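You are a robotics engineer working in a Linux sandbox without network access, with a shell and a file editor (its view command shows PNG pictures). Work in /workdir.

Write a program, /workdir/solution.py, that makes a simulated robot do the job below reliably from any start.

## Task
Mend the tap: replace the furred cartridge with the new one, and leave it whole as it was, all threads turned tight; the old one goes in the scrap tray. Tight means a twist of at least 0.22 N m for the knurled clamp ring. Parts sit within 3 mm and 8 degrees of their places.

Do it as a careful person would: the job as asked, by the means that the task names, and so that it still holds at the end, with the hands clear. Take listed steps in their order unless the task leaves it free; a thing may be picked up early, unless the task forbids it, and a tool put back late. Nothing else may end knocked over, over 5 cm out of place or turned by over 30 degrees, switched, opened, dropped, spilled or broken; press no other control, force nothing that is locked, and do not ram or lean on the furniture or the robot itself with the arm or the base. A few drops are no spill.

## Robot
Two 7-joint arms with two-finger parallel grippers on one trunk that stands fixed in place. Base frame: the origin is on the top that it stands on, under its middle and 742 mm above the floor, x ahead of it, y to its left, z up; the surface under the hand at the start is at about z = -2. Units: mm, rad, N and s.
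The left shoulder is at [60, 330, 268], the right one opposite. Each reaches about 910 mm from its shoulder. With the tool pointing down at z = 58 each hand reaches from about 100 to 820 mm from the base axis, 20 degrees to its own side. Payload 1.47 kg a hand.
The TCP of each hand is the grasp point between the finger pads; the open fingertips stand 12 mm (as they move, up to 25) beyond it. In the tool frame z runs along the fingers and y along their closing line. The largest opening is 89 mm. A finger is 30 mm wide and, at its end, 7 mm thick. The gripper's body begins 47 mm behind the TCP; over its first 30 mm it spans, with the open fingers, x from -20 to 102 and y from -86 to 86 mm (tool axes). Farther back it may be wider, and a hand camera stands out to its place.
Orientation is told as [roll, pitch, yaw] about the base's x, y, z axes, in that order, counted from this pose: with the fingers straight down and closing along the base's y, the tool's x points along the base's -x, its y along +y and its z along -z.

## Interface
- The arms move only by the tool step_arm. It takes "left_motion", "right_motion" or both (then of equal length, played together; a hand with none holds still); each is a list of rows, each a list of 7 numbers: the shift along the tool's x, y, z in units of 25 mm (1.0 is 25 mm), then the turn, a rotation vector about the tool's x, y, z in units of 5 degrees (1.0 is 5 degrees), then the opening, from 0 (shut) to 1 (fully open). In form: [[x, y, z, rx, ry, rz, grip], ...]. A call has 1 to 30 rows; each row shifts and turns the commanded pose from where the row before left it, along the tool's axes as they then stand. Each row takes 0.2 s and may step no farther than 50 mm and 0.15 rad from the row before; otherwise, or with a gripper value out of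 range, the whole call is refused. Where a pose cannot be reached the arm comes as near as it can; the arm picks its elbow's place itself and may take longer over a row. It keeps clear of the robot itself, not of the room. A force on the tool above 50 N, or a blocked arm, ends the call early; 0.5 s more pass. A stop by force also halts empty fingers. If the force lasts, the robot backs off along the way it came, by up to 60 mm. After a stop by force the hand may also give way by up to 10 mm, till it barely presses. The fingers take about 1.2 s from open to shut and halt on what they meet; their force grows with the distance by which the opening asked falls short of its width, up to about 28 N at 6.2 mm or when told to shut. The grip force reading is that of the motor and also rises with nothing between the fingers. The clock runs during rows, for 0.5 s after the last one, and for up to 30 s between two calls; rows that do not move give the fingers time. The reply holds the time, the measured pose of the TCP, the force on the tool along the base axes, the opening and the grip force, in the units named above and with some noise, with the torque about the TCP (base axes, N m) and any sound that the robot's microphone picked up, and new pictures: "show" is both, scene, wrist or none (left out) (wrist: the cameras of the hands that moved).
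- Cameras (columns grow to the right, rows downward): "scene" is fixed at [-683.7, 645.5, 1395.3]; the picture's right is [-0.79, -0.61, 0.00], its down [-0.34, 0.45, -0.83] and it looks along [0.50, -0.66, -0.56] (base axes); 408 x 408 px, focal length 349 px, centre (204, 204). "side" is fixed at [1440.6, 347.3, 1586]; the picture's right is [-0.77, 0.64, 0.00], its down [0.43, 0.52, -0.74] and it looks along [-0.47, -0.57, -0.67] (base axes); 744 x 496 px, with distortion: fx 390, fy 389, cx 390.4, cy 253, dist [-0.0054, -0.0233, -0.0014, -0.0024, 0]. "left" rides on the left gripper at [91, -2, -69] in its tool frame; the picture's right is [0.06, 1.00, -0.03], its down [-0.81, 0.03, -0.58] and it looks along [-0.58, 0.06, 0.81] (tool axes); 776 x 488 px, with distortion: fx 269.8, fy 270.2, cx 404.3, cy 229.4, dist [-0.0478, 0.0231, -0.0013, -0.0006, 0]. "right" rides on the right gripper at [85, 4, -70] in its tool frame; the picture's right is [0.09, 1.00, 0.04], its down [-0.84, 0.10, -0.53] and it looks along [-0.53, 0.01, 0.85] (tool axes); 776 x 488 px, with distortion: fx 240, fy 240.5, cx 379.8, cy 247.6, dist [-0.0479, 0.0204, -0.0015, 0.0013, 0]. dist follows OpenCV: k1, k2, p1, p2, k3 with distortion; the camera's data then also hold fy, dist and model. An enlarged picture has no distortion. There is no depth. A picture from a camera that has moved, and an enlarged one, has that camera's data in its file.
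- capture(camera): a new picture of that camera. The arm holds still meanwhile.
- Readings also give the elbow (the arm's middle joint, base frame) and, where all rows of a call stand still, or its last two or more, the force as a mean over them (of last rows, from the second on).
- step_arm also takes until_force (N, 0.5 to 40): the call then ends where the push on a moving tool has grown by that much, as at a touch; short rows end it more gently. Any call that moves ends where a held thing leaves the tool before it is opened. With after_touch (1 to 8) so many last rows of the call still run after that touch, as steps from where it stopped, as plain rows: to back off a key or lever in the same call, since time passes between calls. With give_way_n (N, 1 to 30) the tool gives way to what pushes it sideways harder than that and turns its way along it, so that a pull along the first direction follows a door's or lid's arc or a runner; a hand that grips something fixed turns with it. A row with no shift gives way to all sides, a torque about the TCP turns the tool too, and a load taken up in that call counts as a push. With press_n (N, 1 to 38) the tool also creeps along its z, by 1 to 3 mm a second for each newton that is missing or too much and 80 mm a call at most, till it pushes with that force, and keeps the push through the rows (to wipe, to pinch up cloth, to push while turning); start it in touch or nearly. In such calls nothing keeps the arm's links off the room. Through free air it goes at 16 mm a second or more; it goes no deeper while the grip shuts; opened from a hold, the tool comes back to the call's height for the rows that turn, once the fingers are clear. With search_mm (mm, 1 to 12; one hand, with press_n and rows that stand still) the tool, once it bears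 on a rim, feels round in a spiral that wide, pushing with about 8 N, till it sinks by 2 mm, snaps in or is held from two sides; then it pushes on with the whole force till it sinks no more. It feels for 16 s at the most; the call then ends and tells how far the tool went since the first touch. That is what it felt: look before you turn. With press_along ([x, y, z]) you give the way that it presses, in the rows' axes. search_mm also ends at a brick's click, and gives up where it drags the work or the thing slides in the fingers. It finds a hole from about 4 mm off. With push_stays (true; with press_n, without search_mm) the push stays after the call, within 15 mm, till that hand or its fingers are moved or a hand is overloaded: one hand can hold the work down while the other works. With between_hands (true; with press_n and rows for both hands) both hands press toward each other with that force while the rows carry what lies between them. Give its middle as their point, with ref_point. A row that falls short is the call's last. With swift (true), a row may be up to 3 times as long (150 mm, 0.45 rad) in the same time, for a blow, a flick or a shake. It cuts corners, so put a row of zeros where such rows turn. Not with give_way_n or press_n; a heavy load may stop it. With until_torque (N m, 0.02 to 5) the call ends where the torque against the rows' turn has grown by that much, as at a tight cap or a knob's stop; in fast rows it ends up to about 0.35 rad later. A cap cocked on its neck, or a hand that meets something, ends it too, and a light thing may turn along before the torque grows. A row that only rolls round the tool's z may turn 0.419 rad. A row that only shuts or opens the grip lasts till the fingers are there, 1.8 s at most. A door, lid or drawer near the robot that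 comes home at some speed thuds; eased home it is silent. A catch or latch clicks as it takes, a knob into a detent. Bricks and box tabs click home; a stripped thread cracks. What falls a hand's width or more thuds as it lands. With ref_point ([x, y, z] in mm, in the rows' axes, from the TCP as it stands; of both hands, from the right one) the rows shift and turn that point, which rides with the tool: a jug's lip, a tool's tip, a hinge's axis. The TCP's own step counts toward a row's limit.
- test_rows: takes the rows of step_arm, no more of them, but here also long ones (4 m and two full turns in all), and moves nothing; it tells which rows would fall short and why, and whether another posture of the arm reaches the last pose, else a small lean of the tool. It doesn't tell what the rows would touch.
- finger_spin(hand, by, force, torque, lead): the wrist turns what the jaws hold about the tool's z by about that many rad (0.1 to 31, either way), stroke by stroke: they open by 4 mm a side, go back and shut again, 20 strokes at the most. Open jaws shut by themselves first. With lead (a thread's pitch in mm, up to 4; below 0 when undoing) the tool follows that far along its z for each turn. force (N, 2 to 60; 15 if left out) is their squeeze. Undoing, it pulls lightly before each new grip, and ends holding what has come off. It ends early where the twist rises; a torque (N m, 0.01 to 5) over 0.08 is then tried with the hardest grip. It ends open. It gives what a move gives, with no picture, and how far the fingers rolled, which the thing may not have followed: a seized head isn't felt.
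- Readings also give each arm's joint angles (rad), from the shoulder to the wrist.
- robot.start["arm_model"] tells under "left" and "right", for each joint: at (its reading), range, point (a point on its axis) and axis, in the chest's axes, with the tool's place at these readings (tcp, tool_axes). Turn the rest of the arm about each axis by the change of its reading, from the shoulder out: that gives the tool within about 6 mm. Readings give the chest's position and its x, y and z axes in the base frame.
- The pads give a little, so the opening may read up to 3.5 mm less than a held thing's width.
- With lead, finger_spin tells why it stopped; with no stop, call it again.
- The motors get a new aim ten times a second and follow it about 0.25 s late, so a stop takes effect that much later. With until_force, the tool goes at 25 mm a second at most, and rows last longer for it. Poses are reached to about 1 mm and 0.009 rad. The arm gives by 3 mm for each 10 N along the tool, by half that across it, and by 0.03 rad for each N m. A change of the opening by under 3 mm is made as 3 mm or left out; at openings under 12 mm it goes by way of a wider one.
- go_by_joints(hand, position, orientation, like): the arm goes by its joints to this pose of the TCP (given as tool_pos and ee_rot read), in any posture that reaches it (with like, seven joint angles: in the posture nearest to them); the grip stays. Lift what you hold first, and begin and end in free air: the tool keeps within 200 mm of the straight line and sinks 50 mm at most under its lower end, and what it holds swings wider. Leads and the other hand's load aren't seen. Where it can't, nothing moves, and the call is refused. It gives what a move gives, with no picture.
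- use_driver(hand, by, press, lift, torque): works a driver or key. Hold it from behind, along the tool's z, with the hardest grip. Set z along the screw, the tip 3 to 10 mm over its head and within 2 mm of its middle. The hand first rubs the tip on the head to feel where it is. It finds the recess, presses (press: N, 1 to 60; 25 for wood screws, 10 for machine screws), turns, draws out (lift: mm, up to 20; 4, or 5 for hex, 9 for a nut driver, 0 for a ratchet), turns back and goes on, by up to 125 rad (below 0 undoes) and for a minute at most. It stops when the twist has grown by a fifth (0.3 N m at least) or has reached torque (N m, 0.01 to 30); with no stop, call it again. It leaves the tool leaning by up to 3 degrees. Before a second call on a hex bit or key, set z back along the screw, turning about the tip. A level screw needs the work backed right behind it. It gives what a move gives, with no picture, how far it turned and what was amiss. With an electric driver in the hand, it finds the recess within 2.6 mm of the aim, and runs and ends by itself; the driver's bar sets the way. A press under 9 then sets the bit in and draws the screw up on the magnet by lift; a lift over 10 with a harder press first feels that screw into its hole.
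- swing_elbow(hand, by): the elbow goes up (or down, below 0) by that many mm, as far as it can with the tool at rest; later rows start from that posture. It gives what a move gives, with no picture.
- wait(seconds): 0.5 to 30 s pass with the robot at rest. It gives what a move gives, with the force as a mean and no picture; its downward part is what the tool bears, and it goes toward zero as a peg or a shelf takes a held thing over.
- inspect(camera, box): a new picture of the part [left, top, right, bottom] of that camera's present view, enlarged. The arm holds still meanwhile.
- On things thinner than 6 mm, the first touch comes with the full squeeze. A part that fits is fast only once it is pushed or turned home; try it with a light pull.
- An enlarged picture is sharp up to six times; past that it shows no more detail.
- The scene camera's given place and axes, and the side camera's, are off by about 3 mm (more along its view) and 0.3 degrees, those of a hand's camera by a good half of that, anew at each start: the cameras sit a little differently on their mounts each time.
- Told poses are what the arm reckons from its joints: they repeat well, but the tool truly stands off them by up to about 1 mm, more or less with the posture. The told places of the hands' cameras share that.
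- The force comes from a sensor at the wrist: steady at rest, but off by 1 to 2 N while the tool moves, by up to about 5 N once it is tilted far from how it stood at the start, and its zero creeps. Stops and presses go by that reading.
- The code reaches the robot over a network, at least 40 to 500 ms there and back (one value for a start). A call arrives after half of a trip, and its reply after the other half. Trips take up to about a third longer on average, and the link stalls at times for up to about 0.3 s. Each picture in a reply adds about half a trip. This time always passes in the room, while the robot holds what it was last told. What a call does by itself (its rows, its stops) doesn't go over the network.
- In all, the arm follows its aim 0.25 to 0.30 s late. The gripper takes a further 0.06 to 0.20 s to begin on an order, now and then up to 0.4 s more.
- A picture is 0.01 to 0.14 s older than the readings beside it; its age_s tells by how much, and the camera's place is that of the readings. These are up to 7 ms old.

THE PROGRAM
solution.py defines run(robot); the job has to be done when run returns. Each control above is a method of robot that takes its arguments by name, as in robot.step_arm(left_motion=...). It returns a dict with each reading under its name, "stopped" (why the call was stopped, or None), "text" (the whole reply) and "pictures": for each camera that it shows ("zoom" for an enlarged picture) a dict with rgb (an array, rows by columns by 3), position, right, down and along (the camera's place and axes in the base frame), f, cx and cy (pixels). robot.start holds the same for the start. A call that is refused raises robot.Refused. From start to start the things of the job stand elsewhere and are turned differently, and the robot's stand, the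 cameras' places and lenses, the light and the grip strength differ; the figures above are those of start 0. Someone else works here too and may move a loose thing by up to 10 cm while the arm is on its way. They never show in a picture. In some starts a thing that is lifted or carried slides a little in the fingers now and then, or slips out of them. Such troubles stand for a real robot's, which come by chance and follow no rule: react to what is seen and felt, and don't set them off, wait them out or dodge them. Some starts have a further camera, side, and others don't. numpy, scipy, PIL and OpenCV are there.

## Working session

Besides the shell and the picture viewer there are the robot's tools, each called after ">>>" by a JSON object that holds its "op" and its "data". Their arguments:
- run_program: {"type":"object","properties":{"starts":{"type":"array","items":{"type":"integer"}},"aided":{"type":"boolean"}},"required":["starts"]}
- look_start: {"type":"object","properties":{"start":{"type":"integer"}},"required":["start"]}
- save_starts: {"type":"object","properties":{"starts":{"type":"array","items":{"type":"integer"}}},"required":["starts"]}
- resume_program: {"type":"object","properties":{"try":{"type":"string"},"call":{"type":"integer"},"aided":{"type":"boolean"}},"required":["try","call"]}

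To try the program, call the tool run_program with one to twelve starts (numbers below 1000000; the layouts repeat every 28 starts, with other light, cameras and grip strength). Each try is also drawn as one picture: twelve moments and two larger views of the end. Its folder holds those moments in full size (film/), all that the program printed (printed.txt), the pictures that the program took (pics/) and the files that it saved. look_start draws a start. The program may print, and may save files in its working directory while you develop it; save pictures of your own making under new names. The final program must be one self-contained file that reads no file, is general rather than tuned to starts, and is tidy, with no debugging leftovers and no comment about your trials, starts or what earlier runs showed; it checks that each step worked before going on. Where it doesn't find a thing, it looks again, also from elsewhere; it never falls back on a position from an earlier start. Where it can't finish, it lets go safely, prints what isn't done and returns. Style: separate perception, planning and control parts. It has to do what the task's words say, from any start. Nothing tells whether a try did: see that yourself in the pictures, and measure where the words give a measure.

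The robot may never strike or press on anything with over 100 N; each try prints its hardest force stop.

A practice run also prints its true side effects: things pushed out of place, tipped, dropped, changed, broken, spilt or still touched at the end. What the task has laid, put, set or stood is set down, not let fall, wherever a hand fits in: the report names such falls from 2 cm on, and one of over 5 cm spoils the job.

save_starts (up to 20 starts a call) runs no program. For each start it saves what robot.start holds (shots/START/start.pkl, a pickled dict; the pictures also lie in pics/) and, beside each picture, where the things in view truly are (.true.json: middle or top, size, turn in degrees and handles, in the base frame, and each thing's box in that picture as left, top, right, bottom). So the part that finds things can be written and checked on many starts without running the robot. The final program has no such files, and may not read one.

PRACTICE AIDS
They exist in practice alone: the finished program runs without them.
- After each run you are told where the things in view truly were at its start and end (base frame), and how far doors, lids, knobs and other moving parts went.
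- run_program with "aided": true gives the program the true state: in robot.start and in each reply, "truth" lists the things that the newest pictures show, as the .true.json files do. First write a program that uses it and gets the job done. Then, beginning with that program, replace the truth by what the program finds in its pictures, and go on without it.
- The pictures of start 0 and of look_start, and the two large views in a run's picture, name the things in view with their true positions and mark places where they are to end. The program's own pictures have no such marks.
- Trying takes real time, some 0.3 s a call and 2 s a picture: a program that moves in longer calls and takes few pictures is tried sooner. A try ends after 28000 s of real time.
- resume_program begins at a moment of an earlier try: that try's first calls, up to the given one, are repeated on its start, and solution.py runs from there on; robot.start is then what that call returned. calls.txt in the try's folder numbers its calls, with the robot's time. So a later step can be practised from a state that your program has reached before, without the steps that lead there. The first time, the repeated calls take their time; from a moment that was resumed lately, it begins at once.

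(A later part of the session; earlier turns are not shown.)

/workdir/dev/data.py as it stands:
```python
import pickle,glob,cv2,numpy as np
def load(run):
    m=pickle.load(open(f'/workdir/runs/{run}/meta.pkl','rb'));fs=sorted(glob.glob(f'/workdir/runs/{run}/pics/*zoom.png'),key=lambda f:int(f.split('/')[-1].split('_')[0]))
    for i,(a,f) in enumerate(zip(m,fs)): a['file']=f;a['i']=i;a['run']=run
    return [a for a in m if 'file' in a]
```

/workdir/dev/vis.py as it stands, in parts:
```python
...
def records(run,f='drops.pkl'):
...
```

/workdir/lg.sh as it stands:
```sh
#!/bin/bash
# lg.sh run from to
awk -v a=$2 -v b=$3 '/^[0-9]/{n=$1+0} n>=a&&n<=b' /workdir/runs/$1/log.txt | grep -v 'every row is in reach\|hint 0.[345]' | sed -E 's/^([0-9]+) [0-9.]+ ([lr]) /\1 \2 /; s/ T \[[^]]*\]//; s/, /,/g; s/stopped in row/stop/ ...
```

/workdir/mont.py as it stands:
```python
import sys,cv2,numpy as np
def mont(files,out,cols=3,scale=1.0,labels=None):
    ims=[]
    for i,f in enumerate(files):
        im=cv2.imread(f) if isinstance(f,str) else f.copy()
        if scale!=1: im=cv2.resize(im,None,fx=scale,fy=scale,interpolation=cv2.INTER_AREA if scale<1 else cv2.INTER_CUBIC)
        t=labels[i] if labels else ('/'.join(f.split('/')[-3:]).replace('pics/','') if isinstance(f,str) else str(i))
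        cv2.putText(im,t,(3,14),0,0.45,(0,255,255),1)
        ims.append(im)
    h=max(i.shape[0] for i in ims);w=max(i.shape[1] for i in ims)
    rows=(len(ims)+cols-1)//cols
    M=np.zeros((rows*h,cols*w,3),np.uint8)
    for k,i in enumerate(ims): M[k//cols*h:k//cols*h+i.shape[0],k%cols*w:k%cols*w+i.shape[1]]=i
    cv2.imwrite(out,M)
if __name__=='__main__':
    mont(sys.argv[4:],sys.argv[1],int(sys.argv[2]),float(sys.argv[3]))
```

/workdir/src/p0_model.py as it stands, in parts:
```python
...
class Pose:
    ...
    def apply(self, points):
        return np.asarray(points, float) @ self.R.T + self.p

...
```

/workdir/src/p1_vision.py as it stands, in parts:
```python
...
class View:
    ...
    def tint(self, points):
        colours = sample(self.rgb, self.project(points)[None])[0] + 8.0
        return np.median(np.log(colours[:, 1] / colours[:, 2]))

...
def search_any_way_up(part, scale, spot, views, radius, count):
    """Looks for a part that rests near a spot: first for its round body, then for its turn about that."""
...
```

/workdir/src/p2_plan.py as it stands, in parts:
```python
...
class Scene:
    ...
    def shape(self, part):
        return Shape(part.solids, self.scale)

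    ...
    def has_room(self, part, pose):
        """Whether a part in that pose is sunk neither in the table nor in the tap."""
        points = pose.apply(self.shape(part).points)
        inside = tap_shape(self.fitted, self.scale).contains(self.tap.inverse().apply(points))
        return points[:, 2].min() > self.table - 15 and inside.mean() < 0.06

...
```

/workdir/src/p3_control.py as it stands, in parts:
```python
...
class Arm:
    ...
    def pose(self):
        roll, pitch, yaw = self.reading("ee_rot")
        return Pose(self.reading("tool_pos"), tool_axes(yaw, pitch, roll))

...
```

>>> {"op": "run_program", "data": {"starts": [380,381,382,383,384,385,386,387,388,389], "aided": true}}

```text
start 380: the program ran to its end; ended at 2267 s after 808 calls; force stops 0; side effects: tp dome on the floor; picture: runs/046_start380/film.png
truly, at the start (base frame, mm): mixer tap middle [297.0, -174.0, 78.0], turned -85.0 degrees; new cartridge middle [244.0, 312.0, 40.0], turned -27.0 degrees; tap dome middle [291.0, -107.0, 162.0], turned -85.0 degrees; tap lever middle [295.0, -146.0, 196.0], turned -85.0 degrees; scrap tray top [240.0, 465.0, -1.0], turned -102.0 degrees
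truly, at the end (base frame, mm): 
[76] LET FALL lever -1 -51
[86] found lever tilt 18 z 66
[86]   at [  4. -53.  77.]
[97] the jaws did not reach the lever
[103]   at [  4. -53.  78.]
[114] the jaws did not reach the lever
[120]   at [  4. -53.  78.]
[138] the jaws did not reach the lever
[145]   at [  4. -51.  78.]
[157] the hand met something on its way down
[163]   at [  4. -53.  78.]
[183] the jaws did not reach the lever
[189]   at [  4. -52.  78.]
[192] the hand met something on its way down
[198]   at [  4. -52.  78.]
[201] the hand met something on its way down
[207]   at [  4. -52.  78.]
[219] FAILED lever the hand met something on its way down
[240] LET FALL dome 41 -28
[580] found dome tilt 89 z 29
[662] LET FALL clamp ring 57 -42
[672] found clamp ring tilt 29 z 72
[672]   at [ 63. -49.  77.]
[751] LET FALL furred cartridge 5 45
[779] found furred cartridge tilt 0 z 61
[779]   at [ 8. 51. 94.]
[808] real 3486 cpu 927

start 381: the program ran to its end; ended at 1218 s after 519 calls; force stops 0; side effects: none; picture: runs/046_start381/film.png
truly, at the start (base frame, mm): mixer tap middle [322.0, -232.0, 85.0], turned -73.0 degrees; new cartridge middle [204.0, 10.0, 46.0], turned -6.0 degrees; tap dome middle [302.0, -165.0, 172.0], turned -73.0 degrees; tap lever middle [314.0, -205.0, 208.0], turned -73.0 degrees; scrap tray top [228.0, 214.0, 3.0], turned -109.0 degrees; cartridge stand middle [205.0, 11.0, 9.0], turned -109.0 degrees
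truly, at the end (base frame, mm): mixer tap middle [322.0, -232.0, 85.0], turned -73.0 degrees; new cartridge middle [204.0, 10.0, 46.0], turned -6.0 degrees; knurled clamp ring middle [384.0, 142.0, 7.0], turned 37.0 degrees; tap dome middle [425.0, 16.0, 14.0], turned 25.0 degrees; tap lever middle [300.0, -264.0, 79.0], turned -70.0 degrees; furred cartridge middle [511.0, 99.0, 34.0], turned 46.0 degrees; scrap tray top [228.0, 214.0, 3.0], turned -109.0 degrees
[78] LET FALL lever 60 -29
[88] found lever tilt 2 z 62
[88]   at [ 51. -31.  71.]
[105] the jaws did not reach the lever
[111]   at [ 52. -31.  71.]
[122] the jaws did not reach the lever
[128]   at [ 52. -31.  71.]
[133] the lever is not seen where it was
[138]   at [ 53. -32.  71.]
[149] the jaws did not reach the lever
[155]   at [ 52. -32.  70.]
[158] the hand met something on its way down
[163]   at [ 52. -32.  70.]
[174] the jaws did not reach the lever
[180]   at [ 53. -32.  71.]
[194] the jaws did not reach the lever
[200]   at [ 52. -32.  70.]
[204] FAILED lever the hand met something on its way down
[234] LET FALL dome 70 41
[249] found dome tilt 0 z 62
[249]   at [81. 40. 73.]
[354] LET FALL clamp ring 39 42
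[364] found clamp ring tilt 1 z 64
[364]   at [39. 41. 68.]
[383] the part left the fingers
[395] found clamp ring tilt 0 z 61
[395]   at [41. 41. 66.]
[474] LET FALL furred cartridge 63 55
[484] found furred cartridge tilt 0 z 64
[484]   at [62. 54. 93.]
[519] real 1944 cpu 294

start 382: the program ran to its end; ended at 2070 s after 810 calls; force stops 0; side effects: none; picture: runs/046_start382/film.png
truly, at the start (base frame, mm): mixer tap middle [260.0, 172.0, 74.0], turned 92.0 degrees; new cartridge middle [129.0, -27.0, 36.0], turned -175.0 degrees; tap dome middle [262.0, 104.0, 159.0], turned 92.0 degrees; tap lever middle [261.0, 144.0, 194.0], turned 92.0 degrees; scrap tray top [125.0, -170.0, -6.0], turned 91.0 degrees
truly, at the end (base frame, mm): mixer tap middle [258.0, 170.0, 74.0], turned 91.0 degrees; new cartridge middle [129.0, -27.0, 36.0], turned -175.0 degrees; knurled clamp ring middle [432.0, 96.0, -2.0], turned 148.0 degrees; tap dome middle [296.0, 236.0, 66.0], turned 88.0 degrees; tap lever middle [328.0, -98.0, 8.0], turned -45.0 degrees; furred cartridge middle [283.0, -169.0, 25.0], turned 89.0 degrees; scrap tray top [125.0, -170.0, -6.0], turned 91.0 degrees
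[78] LET FALL lever 92 -37
[88] found lever tilt 19 z 68
[88]   at [ 90. -43.  78.]
[105] the jaws did not reach the lever
[111]   at [ 92. -38.  74.]
[124] the jaws did not reach the lever
[130]   at [ 92. -38.  74.]
[147] the jaws did not reach the lever
[153]   at [ 91. -42.  78.]
[172] the jaws did not reach the lever
[179]   at [ 93. -38.  74.]
[198] the jaws did not reach the lever
[204]   at [ 92. -44.  78.]
[222] the jaws did not reach the lever
[228]   at [ 93. -39.  74.]
[246] the jaws did not reach the lever
[252]   at [ 91. -44.  77.]
[315] LET FALL dome 119 -41
[630] FAILED dome the dome was not found
[714] LET FALL clamp ring -9 -47
[724] found clamp ring tilt 0 z -0
[748] LET FALL furred cartridge 36 -31
[758] found furred cartridge tilt 0 z 62
[758]   at [ 35. -31.  94.]
[768] the jaws did not reach the furred cartridge
[774]   at [ 34. -31.  93.]
[810] real 3226 cpu 792

start 383: the program ran to its end; ended at 1769 s after 601 calls; force stops 0; side effects: none; picture: runs/046_start383/film.png
truly, at the start (base frame, mm): mixer tap middle [312.0, -367.0, 81.0], turned -24.0 degrees; new cartridge middle [227.0, 50.0, 43.0], turned -105.0 degrees; tap dome middle [251.0, -340.0, 165.0], turned -24.0 degrees; tap lever middle [287.0, -356.0, 199.0], turned -24.0 degrees; scrap tray top [198.0, 224.0, 2.0], turned -55.0 degrees; cartridge stand middle [228.0, 50.0, 7.0], turned -93.0 degrees
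truly, at the end (base frame, mm): mixer tap middle [312.0, -367.0, 81.0], turned -24.0 degrees; new cartridge middle [227.0, 50.0, 43.0], turned -105.0 degrees; knurled clamp ring middle [257.0, -131.0, 5.0], turned 3.0 degrees; tap dome middle [58.0, -420.0, 25.0], turned -83.0 degrees; tap lever middle [419.0, -188.0, 15.0], turned -23.0 degrees; furred cartridge middle [385.0, -45.0, 31.0], turned 135.0 degrees; scrap tray top [198.0, 224.0, 2.0], turned -55.0 degrees
[74] LET FALL lever 58 41
[114] found lever tilt 19 z 68
[114]   at [59. 44. 79.]
[158] LET FALL dome 74 -29
[427] found dome tilt 90 z 27
[498] LET FALL clamp ring 66 -51
[508] found clamp ring tilt 1 z 61
[508]   at [ 66. -52.  67.]
[561] LET FALL furred cartridge 73 -50
[571] found furred cartridge tilt 1 z 61
[571]   at [ 73. -48.  94.]
[601] real 3166 cpu 869

start 384: the program ran to its end; ended at 1160 s after 464 calls; force stops 0; side effects: none; picture: runs/046_start384/film.png
truly, at the start (base frame, mm): mixer tap middle [270.0, -219.0, 80.0], turned -80.0 degrees; new cartridge middle [162.0, 36.0, 39.0], turned 73.0 degrees; tap dome middle [257.0, -148.0, 170.0], turned -80.0 degrees; tap lever middle [264.0, -189.0, 207.0], turned -80.0 degrees; scrap tray top [182.0, 183.0, -5.0], turned -101.0 degrees; tap leaflet middle [595.0, -262.0, 123.0], turned -91.0 degrees
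truly, at the end (base frame, mm): 
[78] LET FALL lever 84 53
[88] found lever tilt 18 z 70
[88]   at [85. 54. 76.]
[128] found lever tilt 18 z 7
[155] LET FALL dome 78 36
[165] found dome tilt 1 z 63
[165]   at [77. 41. 72.]
[278] LET FALL clamp ring 106 52
[292] found clamp ring tilt 0 z 67
[292]   at [105.  50.  69.]
[305] the part left the fingers
[317] found clamp ring tilt 178 z 16
[369] LET FALL furred cartridge 34 35
[432] found furred cartridge tilt 90 z 83
[432]   at [14. 79. 78.]
[464] real 1861 cpu 325

start 385: the program ran to its end; ended at 828 s after 345 calls; force stops 0; side effects: none; picture: runs/046_start385/film.png
truly, at the start (base frame, mm): mixer tap middle [242.0, -225.0, 76.0], turned -83.0 degrees; new cartridge middle [166.0, 22.0, 38.0], turned -128.0 degrees; tap dome middle [235.0, -156.0, 162.0], turned -83.0 degrees; tap lever middle [239.0, -196.0, 197.0], turned -83.0 degrees; scrap tray top [164.0, 163.0, -4.0], turned -86.0 degrees; tap leaflet middle [550.0, -289.0, 124.0], turned -85.0 degrees
truly, at the end (base frame, mm): mixer tap middle [242.0, -225.0, 76.0], turned -83.0 degrees; new cartridge middle [166.0, 22.0, 38.0], turned -128.0 degrees; knurled clamp ring middle [488.0, 59.0, -1.0], turned 143.0 degrees; tap dome middle [363.0, 17.0, 6.0], turned -86.0 degrees; tap lever middle [279.0, -550.0, 9.0], turned -89.0 degrees; furred cartridge middle [340.0, 141.0, 26.0], turned -24.0 degrees; scrap tray top [164.0, 163.0, -4.0], turned -86.0 degrees
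[72] LET FALL lever 49 35
[82] found lever tilt 19 z 67
[82]   at [49. 44. 76.]
[126] LET FALL dome 104 53
[148] found dome tilt 1 z 60
[148]   at [104.  52.  73.]
[247] LET FALL clamp ring 89 44
[257] found clamp ring tilt 1 z 60
[257]   at [89. 43. 66.]
[307] LET FALL furred cartridge 46 -41
[317] found furred cartridge tilt 0 z 62
[317]   at [ 45. -40.  93.]
[345] real 1444 cpu 257

start 386: the program ran to its end; ended at 1862 s after 697 calls; force stops 0; side effects: none; picture: runs/046_start386/film.png
truly, at the start (base frame, mm): mixer tap middle [197.0, -104.0, 75.0], turned -62.0 degrees; new cartridge middle [152.0, 235.0, 38.0], turned 164.0 degrees; tap dome middle [166.0, -46.0, 158.0], turned -62.0 degrees; tap lever middle [184.0, -80.0, 192.0], turned -62.0 degrees; scrap tray top [216.0, 461.0, -3.0], turned -59.0 degrees; tap leaflet middle [597.0, -68.0, 126.0], turned -92.0 degrees; cartridge stand middle [152.0, 233.0, 3.0], turned -95.0 degrees
truly, at the end (base frame, mm): mixer tap middle [195.0, -104.0, 75.0], turned -61.0 degrees; new cartridge middle [152.0, 235.0, 38.0], turned 164.0 degrees; knurled clamp ring middle [457.0, -68.0, 1.0], turned -87.0 degrees; tap dome middle [248.0, 17.0, 20.0], turned 79.0 degrees; tap lever middle [255.0, -161.0, 62.0], turned -59.0 degrees; furred cartridge middle [340.0, 120.0, 27.0], turned -120.0 degrees; scrap tray top [216.0, 461.0, -3.0], turned -59.0 degrees
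[81] LET FALL lever 102 31
[108] found lever tilt 21 z 62
[108]   at [106.  29.  74.]
[126] the jaws did not reach the lever
[132]   at [106.  29.  79.]
[143] the jaws did not reach the lever
[149]   at [106.  29.  78.]
[168] the jaws did not reach the lever
[174]   at [106.  29.  74.]
[185] the jaws did not reach the lever
[191]   at [106.  29.  74.]
[202] the jaws did not reach the lever
[208]   at [105.  30.  74.]
[222] the jaws did not reach the lever
[228]   at [106.  30.  74.]
[245] the jaws did not reach the lever
[251]   at [106.  29.  78.]
[262] FAILED lever the jaws did not reach the lever
[285] LET FALL dome 69 40
[555] found dome tilt 117 z 34
[623] LET FALL clamp ring 41 27
[633] found clamp ring tilt 175 z 15
[657] LET FALL furred cartridge 83 40
[667] found furred cartridge tilt 91 z 76
[667]   at [ 5. 60. 77.]
[697] real 3087 cpu 790

start 387: the program ran to its end; ended at 765 s after 327 calls; force stops 0; side effects: none; picture: runs/046_start387/film.png
truly, at the start (base frame, mm): mixer tap middle [318.0, -191.0, 80.0], turned -97.0 degrees; new cartridge middle [222.0, 67.0, 42.0], turned 14.0 degrees; tap dome middle [326.0, -122.0, 167.0], turned -97.0 degrees; tap lever middle [321.0, -162.0, 203.0], turned -97.0 degrees; scrap tray top [249.0, 228.0, -1.0], turned -69.0 degrees; cartridge stand middle [222.0, 68.0, 5.0], turned -95.0 degrees; scrap tray middle [249.0, 228.0, 12.0], turned -69.0 degrees
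truly, at the end (base frame, mm): mixer tap middle [317.0, -191.0, 80.0], turned -96.0 degrees; new cartridge middle [222.0, 67.0, 42.0], turned 14.0 degrees; knurled clamp ring middle [446.0, 184.0, 3.0], turned -124.0 degrees; tap dome middle [529.0, -280.0, 10.0], turned -104.0 degrees; tap lever middle [464.0, 74.0, 12.0], turned 22.0 degrees; furred cartridge middle [384.0, 351.0, 30.0], turned -48.0 degrees; scrap tray top [249.0, 228.0, -1.0], turned -69.0 degrees
[80] LET FALL lever 42 46
[90] found lever tilt 0 z 62
[90]   at [37. 47. 71.]
[134] LET FALL dome 78 32
[149] found dome tilt 180 z 28
[231] LET FALL clamp ring 18 53
[241] found clamp ring tilt 1 z 62
[241]   at [18. 53. 67.]
[288] LET FALL furred cartridge 34 48
[298] found furred cartridge tilt 0 z 63
[298]   at [41. 45. 93.]
[327] real 1321 cpu 219

start 388: the program ran to its end; ended at 1721 s after 660 calls; force stops 0; side effects: none; picture: runs/046_start388/film.png
truly, at the start (base frame, mm): mixer tap middle [185.0, -143.0, 77.0], turned -95.0 degrees; new cartridge middle [288.0, 192.0, 40.0], turned -100.0 degrees; tap dome middle [190.0, -76.0, 162.0], turned -95.0 degrees; tap lever middle [187.0, -115.0, 196.0], turned -95.0 degrees; scrap tray top [333.0, 360.0, -2.0], turned -101.0 degrees; tap leaflet middle [628.0, -193.0, 127.0], turned -94.0 degrees
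truly, at the end (base frame, mm): mixer tap middle [184.0, -143.0, 77.0], turned -95.0 degrees; new cartridge middle [288.0, 192.0, 40.0], turned -100.0 degrees; knurled clamp ring middle [362.0, -299.0, 2.0], turned 158.0 degrees; tap dome middle [383.0, -131.0, 9.0], turned -3.0 degrees; tap lever middle [217.0, -161.0, 71.0], turned -95.0 degrees; furred cartridge middle [222.0, -108.0, 112.0], turned -98.0 degrees; scrap tray top [333.0, 360.0, -2.0], turned -101.0 degrees
[71] LET FALL lever 43 38
[81] found lever tilt 19 z 68
[81]   at [47. 36. 78.]
[86] the lever is not seen where it was
[92]   at [47. 36. 78.]
[103] the jaws did not reach the lever
[109]   at [47. 36. 78.]
[121] the jaws did not reach the lever
[127]   at [47. 36. 78.]
[145] the jaws did not reach the lever
[151]   at [46. 35. 80.]
[167] the jaws did not reach the lever
[173]   at [47. 36. 78.]
[187] the jaws did not reach the lever
[193]   at [47. 35. 78.]
[205] the jaws did not reach the lever
[211]   at [47. 35. 78.]
[228] FAILED lever the jaws did not reach the lever
[254] LET FALL dome 67 -40
[276] found dome tilt 1 z 61
[276]   at [ 68. -40.  75.]
[377] LET FALL clamp ring 129 -48
[387] found clamp ring tilt 1 z 61
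[387]   at [126. -49.  67.]
[439] LET FALL furred cartridge 44 36
[653] FAILED furred cartridge the furred cartridge was not found
[660] real 2830 cpu 705

start 389: the program ran to its end; ended at 821 s after 367 calls; force stops 0; side effects: none; picture: runs/046_start389/film.png
truly, at the start (base frame, mm): mixer tap middle [298.0, -211.0, 70.0], turned -73.0 degrees; new cartridge middle [235.0, 96.0, 34.0], turned -11.0 degrees; tap dome middle [279.0, -150.0, 151.0], turned -73.0 degrees; tap lever middle [290.0, -186.0, 184.0], turned -73.0 degrees; scrap tray top [261.0, 274.0, -5.0], turned -98.0 degrees; tap leaflet middle [638.0, -264.0, 123.0], turned -92.0 degrees
truly, at the end (base frame, mm): mixer tap middle [293.0, -208.0, 70.0], turned -71.0 degrees; new cartridge middle [235.0, 96.0, 34.0], turned -11.0 degrees; knurled clamp ring middle [405.0, 121.0, -2.0], turned 175.0 degrees; tap dome middle [426.0, -5.0, 4.0], turned -39.0 degrees; tap lever middle [107.0, -188.0, 2.0], turned -111.0 degrees; furred cartridge middle [151.0, -26.0, 23.0], turned -135.0 degrees; scrap tray top [261.0, 274.0, -5.0], turned -98.0 degrees
[79] LET FALL lever -33 -45
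[95] found lever tilt 175 z 20
[121] LET FALL dome 49 40
[131] found dome tilt 1 z 56
[131]   at [50. 41. 73.]
[254] LET FALL clamp ring 35 48
[264] found clamp ring tilt 1 z 57
[264]   at [31. 45. 68.]
[323] LET FALL furred cartridge 64 50
[333] found furred cartridge tilt 0 z 57
[333]   at [60. 53. 94.]
[367] real 1383 cpu 213
```

```bash
cd /workdir && for s in 380 381 382 386 388 383 384 385 387; do echo $s; grep "> pick lever" runs/046_start$s/log.txt | cut -c15-90 | head -4; done; for s in 380 382 383 386; do echo $s; grep "< see_fallen dome" runs/046_start$s/log.txt | grep -v None | sort -k5,5 -r | head -3; done; grep -n "PIC" runs/046_start380/log.txt | sed -n '17,22p'; grep -n "PIC" runs/046_start386/log.txt | sed -n '17,29p'; cat pics.py
```

```text
380
 left 4.86 w43 pitch 22 room 22.0 way [-0.07 -0.28  0.96]
 left 5.49 w43 pitch 34 room 22.0 way [-0.07 -0.28  0.96]
 right 5.86 w43 pitch 45 room 22.0 way [-0.07 -0.28  0.96]
 left 5.94 w43 pitch 22 room 22.0 way [-0.14 -0.18  0.97]
381
 right 7.40 w18 pitch 0 room 22.0 way [0. 0. 1.]
 right 7.36 w18 pitch 0 room 22.0 way [-0.01 -0.    1.  ]
 right 7.48 w44 pitch 0 room 22.0 way [-0.  0.  1.]
 right 5.49 w44 pitch 0 room 22.0 way [ 0. -0.  1.]
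382
 left 4.94 w18 pitch 34 room 9 way [ 0.12 -0.    0.99]
 left 5.40 w43 pitch 11 room 22.0 way [0.21 0.09 0.97]
 right 5.41 w43 pitch 11 room 22.0 way [0.21 0.09 0.97]
 left 4.85 w18 pitch 34 room 9 way [ 0.13 -0.    0.99]
386
 left 5.38 w42 pitch 23 room 22.0 way [0.12 0.06 0.99]
 left 5.30 w42 pitch 11 room 22.0 way [0.26 0.03 0.97]
 right 5.32 w42 pitch 11 room 22.0 way [0.27 0.03 0.96]
 right 5.40 w42 pitch 23 room 22.0 way [0.12 0.07 0.99]
388
 right 5.39 w42 pitch 22 room 22.0 way [0. 0. 1.]
 right 5.42 w42 pitch 22 room 22.0 way [-0.01 -0.    1.  ]
 right 5.44 w42 pitch 23 room 22.0 way [ 0.12 -0.01  0.99]
 left 5.53 w42 pitch 22 room 22.0 way [-0.01 -0.    1.  ]
383
 right 5.19 w18 pitch 23 room 9 way [0.06 0.13 0.99]
384
 right 1.06 w45 pitch 11 room 22.0 way [ 0.25 -0.16  0.96]
385
 right 5.00 w18 pitch 23 room 22.0 way [0.12 0.03 0.99]
387
 left 5.01 w18 pitch 0 room 22.0 way [-0.  0.  1.]
380
# < see_fallen dome 0.48 at [234.0, 335.3, 22.0] yaw 5.7 t 88.7
# < see_fallen dome 0.39 at [1.7, 388.2, 28.7] yaw -11.6 t 121.8
# < see_fallen dome 0.31 at [605.4, -55.2, 19.3] yaw 2.1 t 76.2
382
# < see_fallen dome 0.44 err [-295.5, -638.3, -52.9] yaw -0.0 t 133.8/0
# < see_fallen dome 0.43 err [-293.5, 155.3, -47.8] yaw -0.0 t 122.8/0
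# < see_fallen dome 0.41 err [-287.3, -502.6, -42.6] yaw -0.0 t 107.0/0
383
# < see_fallen dome 0.51 err [0.7, -0.9, -0.8] yaw 0.0 t 89.5/90
# < see_fallen dome 0.48 err [0.3, -1.2, -0.6] yaw 0.0 t 90.2/90
# < see_fallen dome 0.45 err [0.5, -1.0, -0.8] yaw 0.0 t 90.2/90
386
# < see_fallen dome 0.48 err [-1.2, -0.1, 0.6] yaw -0.0 t 117.1/117
# < see_fallen dome 0.44 err [-0.4, 0.5, -4.2] yaw -0.0 t 117.6/117
# < see_fallen dome 0.40 err [5.5, 415.9, 0.5] yaw -0.0 t 86.9/117
112:86 PIC 16 left see_fallen lever rt 336
121:91 PIC 17 left see_close lever rt 359
123:93 PIC 18 left see_close lever rt 361
139:103 PIC 19 left see_loose lever rt 382
147:108 PIC 20 left see_close lever rt 403
149:110 PIC 21 left see_close lever rt 406
127:96 PIC 16 right see_fallen lever rt 351
131:99 PIC 17 right see_fallen lever rt 360
134:102 PIC 18 right see_fallen lever rt 363
138:105 PIC 19 right see_fallen lever rt 413
141:108 PIC 20 right see_fallen lever rt 417
156:119 PIC 21 left see_close lever rt 447
158:121 PIC 22 left see_close lever rt 449
175:132 PIC 23 left see_loose lever rt 465
183:137 PIC 24 left see_close lever rt 484
185:139 PIC 25 left see_close lever rt 486
201:149 PIC 26 left see_loose lever rt 503
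215:160 PIC 27 right see_close lever rt 536
217:162 PIC 28 right see_close lever rt 538
import sys;sys.path.insert(0,'/workdir/dev')
from data import load
from mont import mont
fs=[];lab=[]
for a in sys.argv[3:]:
    r,ns=a.split(':');r=r.replace('_','_start');m=load(r)
    for n in ns.split(','): fs.append(m[int(n)]['file']);lab.append(r+' '+n)
mont(fs,'/workdir/m.png',int(sys.argv[1]),float(sys.argv[2]),lab)
```

```bash
cd /workdir && for s in 380 381 382 386 388; do grep "PIC.*see_close lever" runs/046_start$s/log.txt | head -1; done;  grep -B3 "< see_fallen dome 0.48" runs/046_start380/log.txt | grep PIC;  grep -B3 "< see_fallen dome 0.51" runs/046_start383/log.txt | grep PIC; grep -B3 "< see_fallen dome 0.48" runs/046_start386/log.txt | grep PIC; grep "PIC.*dome" runs/046_start382/log.txt | head -8; grep -B3 "< see_fallen dome 0.44" runs/046_start382/log.txt | grep PIC
```

```text
91 PIC 17 left see_close lever rt 359
98 PIC 17 right see_close lever rt 383
99 PIC 17 left see_close lever rt 383
119 PIC 21 left see_close lever rt 447
86 PIC 17 right see_close lever rt 297
526 PIC 113 left see_fallen dome rt 2514
270 PIC 68 right see_fallen dome rt 1676
295 PIC 47 left see_fallen dome rt 859
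319 PIC 43 right hunt dome rt 838
328 PIC 44 left see_fallen dome rt 936
331 PIC 45 left see_fallen dome rt 940
334 PIC 46 left see_fallen dome rt 955
337 PIC 47 left see_fallen dome rt 958
340 PIC 48 left see_fallen dome rt 1043
343 PIC 49 left see_fallen dome rt 1046
346 PIC 50 left see_fallen dome rt 1062
594 PIC 131 right see_fallen dome rt 2548
```

```bash
cd /workdir && python3 pics.py 3 0.62 046_380:16 046_381:16 046_386:20 046_388:16 046_380:113 046_383:68 046_386:47 046_382:43,131
```

```text
(no output)
```

View /workdir/m.png

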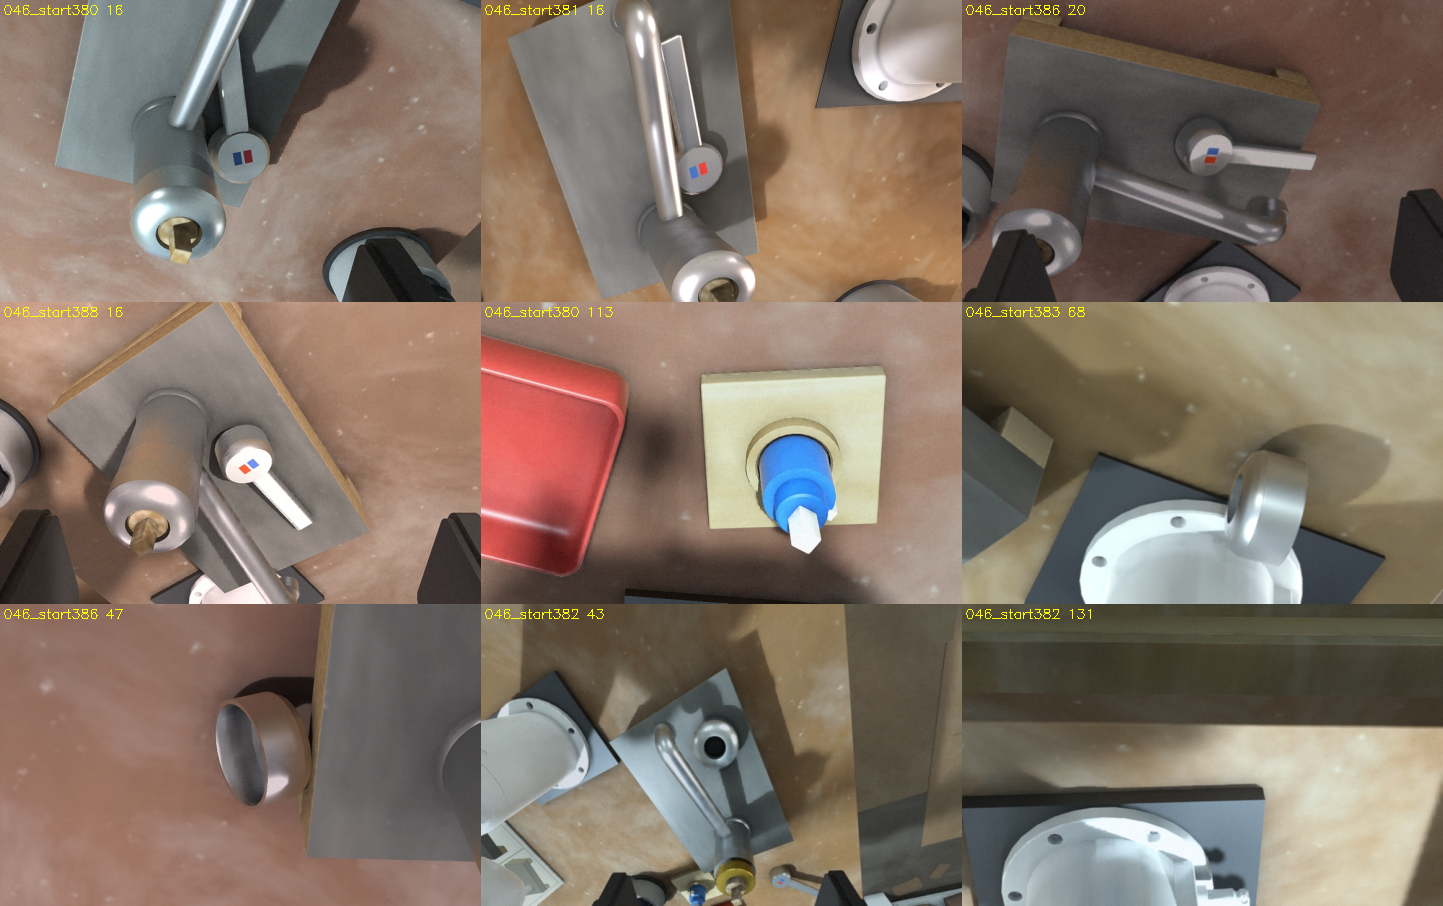

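```bash
cd /workdir && ./lg.sh 046_start382 315 356 170; grep "hint" runs/046_start382/log.txt | awk '$3>0.5' | tail -30
```

```text
315 r 3 [301.5,227.0,193.4] [0.1,0.5,-114.6] F [-0.1,-0.3,0.8] w 77.3 0.0 el 500 j0.9,0.5,0.3  
# PRINT LET FALL dome 119 -41
# > hunt dome
317 r 7 [298.4,220.0,299.6] [-0.3,-0.2,-113.6] F [0.3,0.1,0.5] w 77.3 0.1 el 507 j0.9,0.5,0.3  
318 r 3 [298.4,220.0,299.4] [-0.3,-0.2,-113.6] F [0.1,0.0,0.3] w 88.8 0.0 el 507 j0.9,0.5,0.3  
319 PIC 43 right hunt dome rt 838
#   hint 0.79 err [-152.7,55.0,-48.8] yaw -0.0 t 117.4/0
#   hint 0.70 err [-0.5,-0.1,-2.0] yaw -0.0 t 0.2/0
#   hint 0.69 err [-0.5,-0.0,-2.0] yaw -0.0 t 0.2/0
320 r 1 [297.7,219.9,329.8] [-0.3,-0.1,-113.6] F [0.0,0.1,0.5] w 88.8 0.1 el 502 j0.9,0.5,0.3  
321 r 16 [511.2,-328.8,431.4] [0.2,0.1,-179.8] F [0.1,0.1,0.6] w 88.8 0.1 el 562 j0.2,-0.0,-0.2  
322 r swing_elbow [511.1,-329.0,431.2] [0.1,0.0,-179.9] F [0.1,0.0,0.4] w 88.8 0.0 el 562 j0.2,-0.0,-0.2 {'by': 400} right hand out of reach,approached as far as the arm 
323 r go_by_joints [510.0,-330.3,430.1] [0.1,0.0,-179.9] F [0.3,0.2,0.5] w 88.8 0.1 el 562 j0.2,-0.0,-0.2 {'position': [510.0,-330.0,430.0],'orientation': [0,0,3.14159265
324 r 10 [329.1,-659.5,429.1] [-0.5,-0.2,129.1] F [0.2,-0.3,0.5] w 88.8 0.0 el 564 j-0.2,-0.2,-0.6  
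326 l 30 [271.2,256.4,429.9] [0.0,0.0,117.8] F [-0.7,-0.2,-0.1] w 88.8 0.0 el 516 j0.2,-0.8,0.1  
327 l 6 [250.2,244.8,299.7] [0.1,-0.1,109.7] F [-0.9,-0.4,0.1] w 88.8 0.2 el 475 j0.3,-1.0,0.1  
328 PIC 44 left see_fallen dome rt 936
330 l 12 [140.3,196.6,300.2] [0.0,0.0,109.7] F [-0.6,-0.1,0.0] w 88.8 0.1 el 408 j0.4,-1.3,0.3  
331 PIC 45 left see_fallen dome rt 940
# < see_fallen dome 0.22 None true [297.0,239.0,66.0] tilt 0
333 l 8 [263.0,102.6,356.0] [0.0,0.1,131.4] F [-1.2,-0.3,0.0] w 88.8 0.1 el 525 j0.2,-0.7,0.5  
334 PIC 46 left see_fallen dome rt 955
336 l 8 [365.4,40.4,355.8] [0.1,-0.2,131.5] F [-0.8,-0.1,-0.3] w 88.8 0.0 el 562 j0.0,-0.2,0.6  
337 PIC 47 left see_fallen dome rt 958
# < see_fallen dome 0.21 None true [297.0,239.0,66.0] tilt 0
339 l 11 [296.0,238.8,299.5] [-0.1,0.2,159.1] F [-0.4,-0.2,0.0] w 88.8 0.0 el 501 j-0.1,-0.8,0.3  
340 PIC 48 left see_fallen dome rt 1043
342 l 8 [408.0,195.9,299.5] [-0.1,0.1,159.2] F [-0.5,0.0,-0.2] w 88.8 0.0 el 557 j-0.1,-0.4,0.4  
343 PIC 49 left see_fallen dome rt 1046
# < see_fallen dome 0.00 None true [297.0,239.0,66.0] tilt 0
345 l 14 [262.7,275.4,300.1] [0.3,0.0,-149.3] F [-0.4,-0.3,0.0] w 88.8 0.1 el 461 j-0.3,-1.0,0.3  
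346 PIC 50 left see_fallen dome rt 1062
348 l 12 [209.2,383.4,299.6] [0.1,0.1,-149.3] F [-0.4,-0.3,-0.2] w 88.8 0.0 el 429 j-0.4,-1.2,0.0  
349 PIC 51 left see_fallen dome rt 1066
# < see_fallen dome 0.16 None true [297.0,239.0,66.0] tilt 0
351 l 13 [398.4,196.7,300.4] [0.2,0.0,158.5] F [-0.4,-0.1,-0.1] w 88.8 0.2 el 556 j-0.0,-0.4,0.3  
352 PIC 52 left see_fallen dome rt 1079
354 l 8 [509.7,152.7,299.5] [0.2,-0.2,158.6] F [-0.4,-0.6,-0.1] w 88.8 0.0 el 559 j-0.0,0.0,0.4  
355 PIC 53 left see_fallen dome rt 1082
# < see_fallen dome 0.21 None true [297.0,239.0,66.0] tilt 0
#   hint 0.64 err [-109.1, -174.4, 13.2] yaw -0.0 t 84.8/0
#   hint 0.56 err [-115.5, -148.3, -46.0] yaw -0.0 t 85.0/0
#   hint 0.52 err [-282.0, 157.3, -50.5] yaw -0.0 t 130.6/0
#   hint 0.59 err [-78.8, -447.2, -45.3] yaw -0.0 t 125.9/0
#   hint 0.58 err [-81.8, -447.7, -49.3] yaw -0.0 t 125.9/0
#   hint 0.58 err [-78.8, -447.2, -45.3] yaw -0.0 t 125.9/0
#   hint 0.59 err [-81.7, -447.7, -49.2] yaw -0.0 t 125.9/0
#   hint 0.63 err [50.5, -358.3, -46.1] yaw -0.0 t 81.2/0
#   hint 0.62 err [117.6, -672.1, -43.8] yaw -0.0 t 53.3/0
#   hint 0.57 err [-275.1, -502.8, -48.1] yaw -0.0 t 110.3/0
#   hint 0.63 err [-271.6, -501.3, -44.0] yaw -0.0 t 110.3/0
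#   hint 0.57 err [-274.5, -502.8, -48.0] yaw -0.0 t 110.4/0
#   hint 0.54 err [-218.7, -447.2, -44.6] yaw -0.0 t 58.9/0
#   hint 0.74 err [-125.0, -431.1, -42.9] yaw -0.0 t 106.5/0
#   hint 0.60 err [-163.6, -356.3, -46.4] yaw -0.0 t 84.4/0
#   hint 0.68 err [-125.1, -284.6, -47.0] yaw -0.0 t 105.6/0
#   hint 0.64 err [-106.3, -373.3, -45.8] yaw -0.0 t 74.9/0
#   hint 0.64 err [-106.3, -373.3, -45.8] yaw -0.0 t 74.9/0
#   hint 0.78 err [-152.8, 54.6, -48.8] yaw -0.0 t 117.5/0
#   hint 0.51 err [-132.2, -153.5, 15.4] yaw -0.0 t 53.1/0
#   hint 0.52 err [-161.7, -175.9, -43.9] yaw -0.0 t 54.2/0
#   hint 0.55 err [7.5, -179.3, 8.7] yaw -0.0 t 128.3/0
#   hint 0.71 err [-0.6, -0.3, -1.7] yaw -0.0 t 0.4/0
#   hint 0.55 err [43.9, -261.0, 9.9] yaw -0.0 t 123.2/0
#   hint 0.55 err [-1.5, -2.1, 3.1] yaw -0.0 t 164.3/0
#   hint 0.69 err [1.7, -1.1, -1.2] yaw -0.0 t 9.1/0
#   hint 0.65 err [1.9, -1.1, -1.7] yaw -0.0 t 9.4/0
#   hint 0.59 err [-0.1, -1.3, -0.5] yaw 0.5 t 0.9/0
#   hint 0.59 err [-0.1, -1.3, -0.5] yaw 0.5 t 0.9/0
#   hint 0.59 err [-0.1, -1.3, -0.5] yaw 0.5 t 0.9/0
```

```bash
cd /workdir && cat dev/vis.py | head -60; cat > dev/t34.py <<'E'
from vis import *
run,pic=sys.argv[1],int(sys.argv[2])
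for d,sc,part,view in records(run,'states.pkl'):
    if d['pic']!=pic or not len(d['spot']): continue
    views=[view(pic),view(pic+1)]
    print(d['spot'],sc.table,sc.scale,d['loose'].keys())
    for s in d['spot']:
        r=search_any_way_up(part,sc.scale,s,views,36,8)
        pts=r.pose.apply(sc.shape(part).points)
        print(r.score,r.pose.p,r.pose.tilt,sc.has_room(part,r.pose),[v.tint(pts[::5]) for v in views])
E
cd dev && python3 t34.py 046_start382 48; cd ..; python3 pics.py 2 0.8 046_382:48,49
```

```text
import sys,pickle,glob,cv2,numpy as np,math,json
sys.path[:0]=['/workdir','/workdir/dev']
from data import load
from mont import mont
for f in sorted(glob.glob('/workdir/src/p[012]*.py')): exec(compile(open(f).read(),f,'exec'))
def ortho(R):
    u,_,v=np.linalg.svd(R);return u@v
def mkview(a,corr=None,cover=True):
    c=a['cam'];pic=dict(c,rgb=cv2.imread(a['file'])[:,:,::-1])
    cam=Pose(np.array(c['position']),ortho(np.c_[c['right'],c['down'],c['along']]))
    r=a['rot'];tool=Pose(np.array(a['pos']),tool_axes(r[2],r[1],r[0]))
    return View(pic,cam@corr if corr else cam,tool,[(finger_shape(a['width']),tool)] if cover else [])
def draw(view,items,k=1,box=None):
    im=cv2.resize(view.rgb[:,:,::-1].copy(),None,fx=k,fy=k,interpolation=cv2.INTER_CUBIC)
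    for (shape,pose),col in zip(items,[(0,255,0),(255,0,255),(0,0,255),(255,255,0)]*9):
        for p in view.contour(shape,pose)[1]:
            q=np.rint((p+.5)*k-.5).astype(int);im[q[1]:q[1]+2,q[0]:q[0]+2]=col
    return im
N=dict(lever='tap lever',dome='tap dome',ring='knurled clamp ring',old='furred cartridge',new='new cartridge',tap='mixer tap')
def truepose(a,n,s):
    t=a['truth'].get(N[n])
    if t is None: return None
    y=math.radians(t['yaw']);c=np.array(t['centre'],float);c[2]=t['foot_top_z'][0]
    if n=='lever': c-=39.3*s*heading(y)
    if n=='tap': c-=67.1*s*heading(y)
    if n in('old','new'): c+=1.35*s*heading(y+math.pi/2)
    return Pose.upright(c,y)
def runscale(m):
    t=[a['truth']['mixer tap'] for a in m if 'mixer tap' in a['truth']][0]
    return t['size'][0]/250,t['foot_top_z'][0]
PARTS={p.name:p for p in(OLD,NEW,RING,DOME,LEVER)}
def records(run,f='drops.pkl'):
    import os
    if not os.path.exists(f'/workdir/runs/{run}/{f}'): return
    m=load(run);cal=pickle.load(open(f'/workdir/runs/{run}/cal.pkl','rb'));fh=open(f'/workdir/runs/{run}/{f}','rb')
    while True:
        try: d=pickle.load(fh)
        except EOFError: return
        sc=Scene(cal['top'],Pose(*d['tap']),d['scale'],Pose(*d['tray']),d['stand'],[PARTS[n] for n in d['fitted']],{PARTS[n]:Pose(*q) for n,q in d['loose'].items()})
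        part=PARTS[d['part']]
        def view(i,sc=sc,part=part):
            v=mkview(m[i],Pose(cal['p'],cal['R']) if m[i]['hand']==cal['hand'] else None);v.cover+=sc.bodies(part);v.meta=m[i];return v
        yield d,sc,part,view
(array([296.47073871, 238.93882072,  49.23847184]),) -9.988036573290028 1.0193891293498856 dict_keys(['new cartridge', 'lever', 'dome'])
0.8364862864909612 [291.60502399 240.46706117  47.57066183] 0.008890050964588291 False [np.float64(0.06577762513880532), np.float64(0.06311305241244802)]
```

View /workdir/m.png

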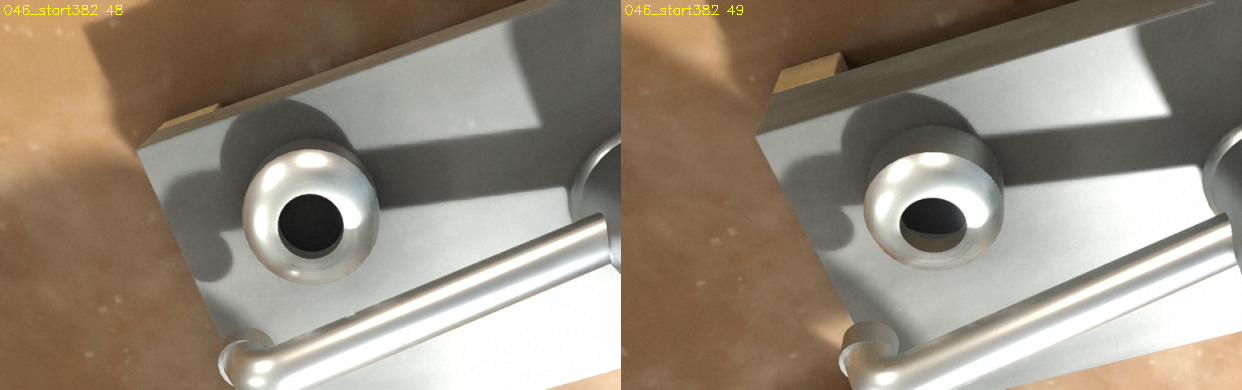

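```bash
cd /workdir && cat dev/mkres.py; ls dev; cat dev/t31.py
```

```text
"""mkres.py RUN STEP -> /tmp/res.py : dev_run with the scene of the run's first hunt"""
import sys,pickle,zlib,base64
out={}
for run in sys.argv[2:]:
    cal=pickle.load(open(f'/workdir/runs/{run}/cal.pkl','rb'));d=pickle.load(open(f'/workdir/runs/{run}/states.pkl','rb'))
    out[run]=(cal,d)
blob=base64.b64encode(zlib.compress(pickle.dumps(list(out.values())))).decode()
open('/tmp/res.py','w').write(f'''
def dev_run(robot):
    import pickle,zlib,base64
    robot.start['pictures']={{h:robot.r.capture(camera=h)['pictures'][h] for h in SHOULDER}}
    cal,d=min(pickle.loads(zlib.decompress(base64.b64decode("{blob}"))),key=lambda c:apart(c[1]['tap'][0],robot.start[c[0]['hand']+'_tool_pos']))
    pickle.dump(cal,open('cal.pkl','wb'))
    PARTS={{p.name:p for p in(OLD,NEW,RING,DOME,LEVER)}}
    job=Job(robot);job.fitter=cal['hand'];job.arm=job.arms[job.fitter];job.arm.correction=Pose(cal['p'],cal['R'])
    job.scene=Scene(cal['top'],Pose(*d['tap']),d['scale'],Pose(*d['tray']),d['stand'],[PARTS[n] for n in d['fitted']],{{PARTS[n]:Pose(*q) for n,q in d['loose'].items()}})
    job.scene.astray.add(PARTS[d['part']])
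    for name,step in job.steps()[{sys.argv[1]}]:
        job.attempt(step);print('done',name)
''')
D.pkl
base.py
bundle.py
corr.pkl
corr_b.pkl
data.py
dropdata.py
drops.py
e1.py
e10.py
e11.py
e2.py
e3.py
e4.py
e5.py
e6.py
e7.py
e8.py
e9.py
elb.py
exp.py
final_043.py
hooks.py
jd.py
lay.py
log.py
mkres.py
scores.py
shapes0.py
stat1.py
stat2.py
sub.py
t1.py
t10.py
t11.py
t12.py
t13.py
t14.py
t15.py
t16.py
t17.py
t18.py
t19.py
t1b.py
t2.py
t20.py
t21.py
t22.py
t23.py
t24.py
t25.py
t3.py
t30.py
t31.py
t32.py
t33.py
t34.py
t4.py
t5.py
t6.py
t7.py
t8.py
t9.py
tw.py
vis.py
x1.py
x2.py
x3.py
x4.py
x5.py
x6.py
import sys,time,importlib.util
from vis import *
spec=importlib.util.spec_from_file_location('old','/workdir/dev/final_043.py');O=importlib.util.module_from_spec(spec);sys.modules['old']=O;spec.loader.exec_module(O)
rng=np.random.default_rng(int(sys.argv[1]))
runs=['042_start343','041_start329','042_start345','042_start352','041_start327','041_start332']
def rest(part):
    k=rng.random()
    if part in(OLD,NEW): R=turn((0,math.pi/2,0))@turn(rng.uniform(-3.9,0.8)*UP) if k<0.85 else np.eye(3)
    elif part is LEVER: R=np.eye(3) if k<.4 else turn((math.pi,0,0))@turn((0,0.09,0)) if k<.7 else turn((0,0.13,0))@turn((math.pi/2*rng.choice((1,-1)),0,0))
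    else: R=np.eye(3) if k<.45 else turn((math.pi,0,0)) if k<.9 else turn((0,math.pi/2,0))
    return turn(rng.uniform(0,6.3)*UP)@R
for part in (OLD,RING,DOME,LEVER):
    res=[]
    while len(res)<int(sys.argv[2]):
        d,sc,_,_=next(records(rng.choice(runs),'states.pkl'));sc.loose={};sc.fitted=[OLD,RING,DOME,LEVER][:[OLD,RING,DOME,LEVER].index(part)];s=sc.scale
        R=rest(part);pts=sc.shape(part).points@R.T;c=np.array([rng.uniform(-45,150),rng.uniform(-70,70),0])*s
        loc=Pose(at_height(c-pts.mean(0),PLATE_TOP*s-pts[:,2].min()),R)
        if tap_shape([],s).contains(loc.lifted(.5).apply(sc.shape(part).points)).any() or np.hypot(*c[:2])<30: continue
        pose=sc.tap@loc;t=time.time()
        g=Planner(sc,part).any_grasp(part,pose);t=time.time()-t
        op={p.name:p for p in(O.OLD,O.RING,O.DOME,O.LEVER)}
        osc=O.Scene(sc.top,O.Pose(sc.tap.p,sc.tap.R),s,O.Pose(sc.tray.p,sc.tray.R),sc.stand,[op[p.name] for p in sc.fitted],{})
        P=O.Planner(osc);og=P.any_grasp(op[part.name],O.Pose(pose.p,pose.R))
        os_=P.strain(og.hand,O.Pose(pose.p,pose.R)@og.tool,og.width,og.room)+min(40*Shape(SPOUT,s).bars(sc.tap,pose.apply(sc.shape(part).points[::12]),UP),2)
        P=Planner(sc,part);ns=min(c+P.strain(g.hand,b,g.width,g.room) for c,b,w in P.ways_out(pose@g.tool,g.width+g.room,pose.apply(sc.shape(part).points[::12])))
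        res.append((os_,ns))
        if os_>1.9 or ns>1.9 or g.way_out[2]<.5: print(part.name[:5],(c[:2]/s).round(),'ax',R[:,2].round(1),'old %.1f new %.1f (%.1f) w%.0f+%d lean %.0f up %.2f t%.0f'%(os_,ns,g.strain,g.width,g.room,180-math.degrees((pose@g.tool).tilt),g.way_out[2],t),flush=True)
    print('==',part.name,(np.array(res)>1.9).mean(0))
```

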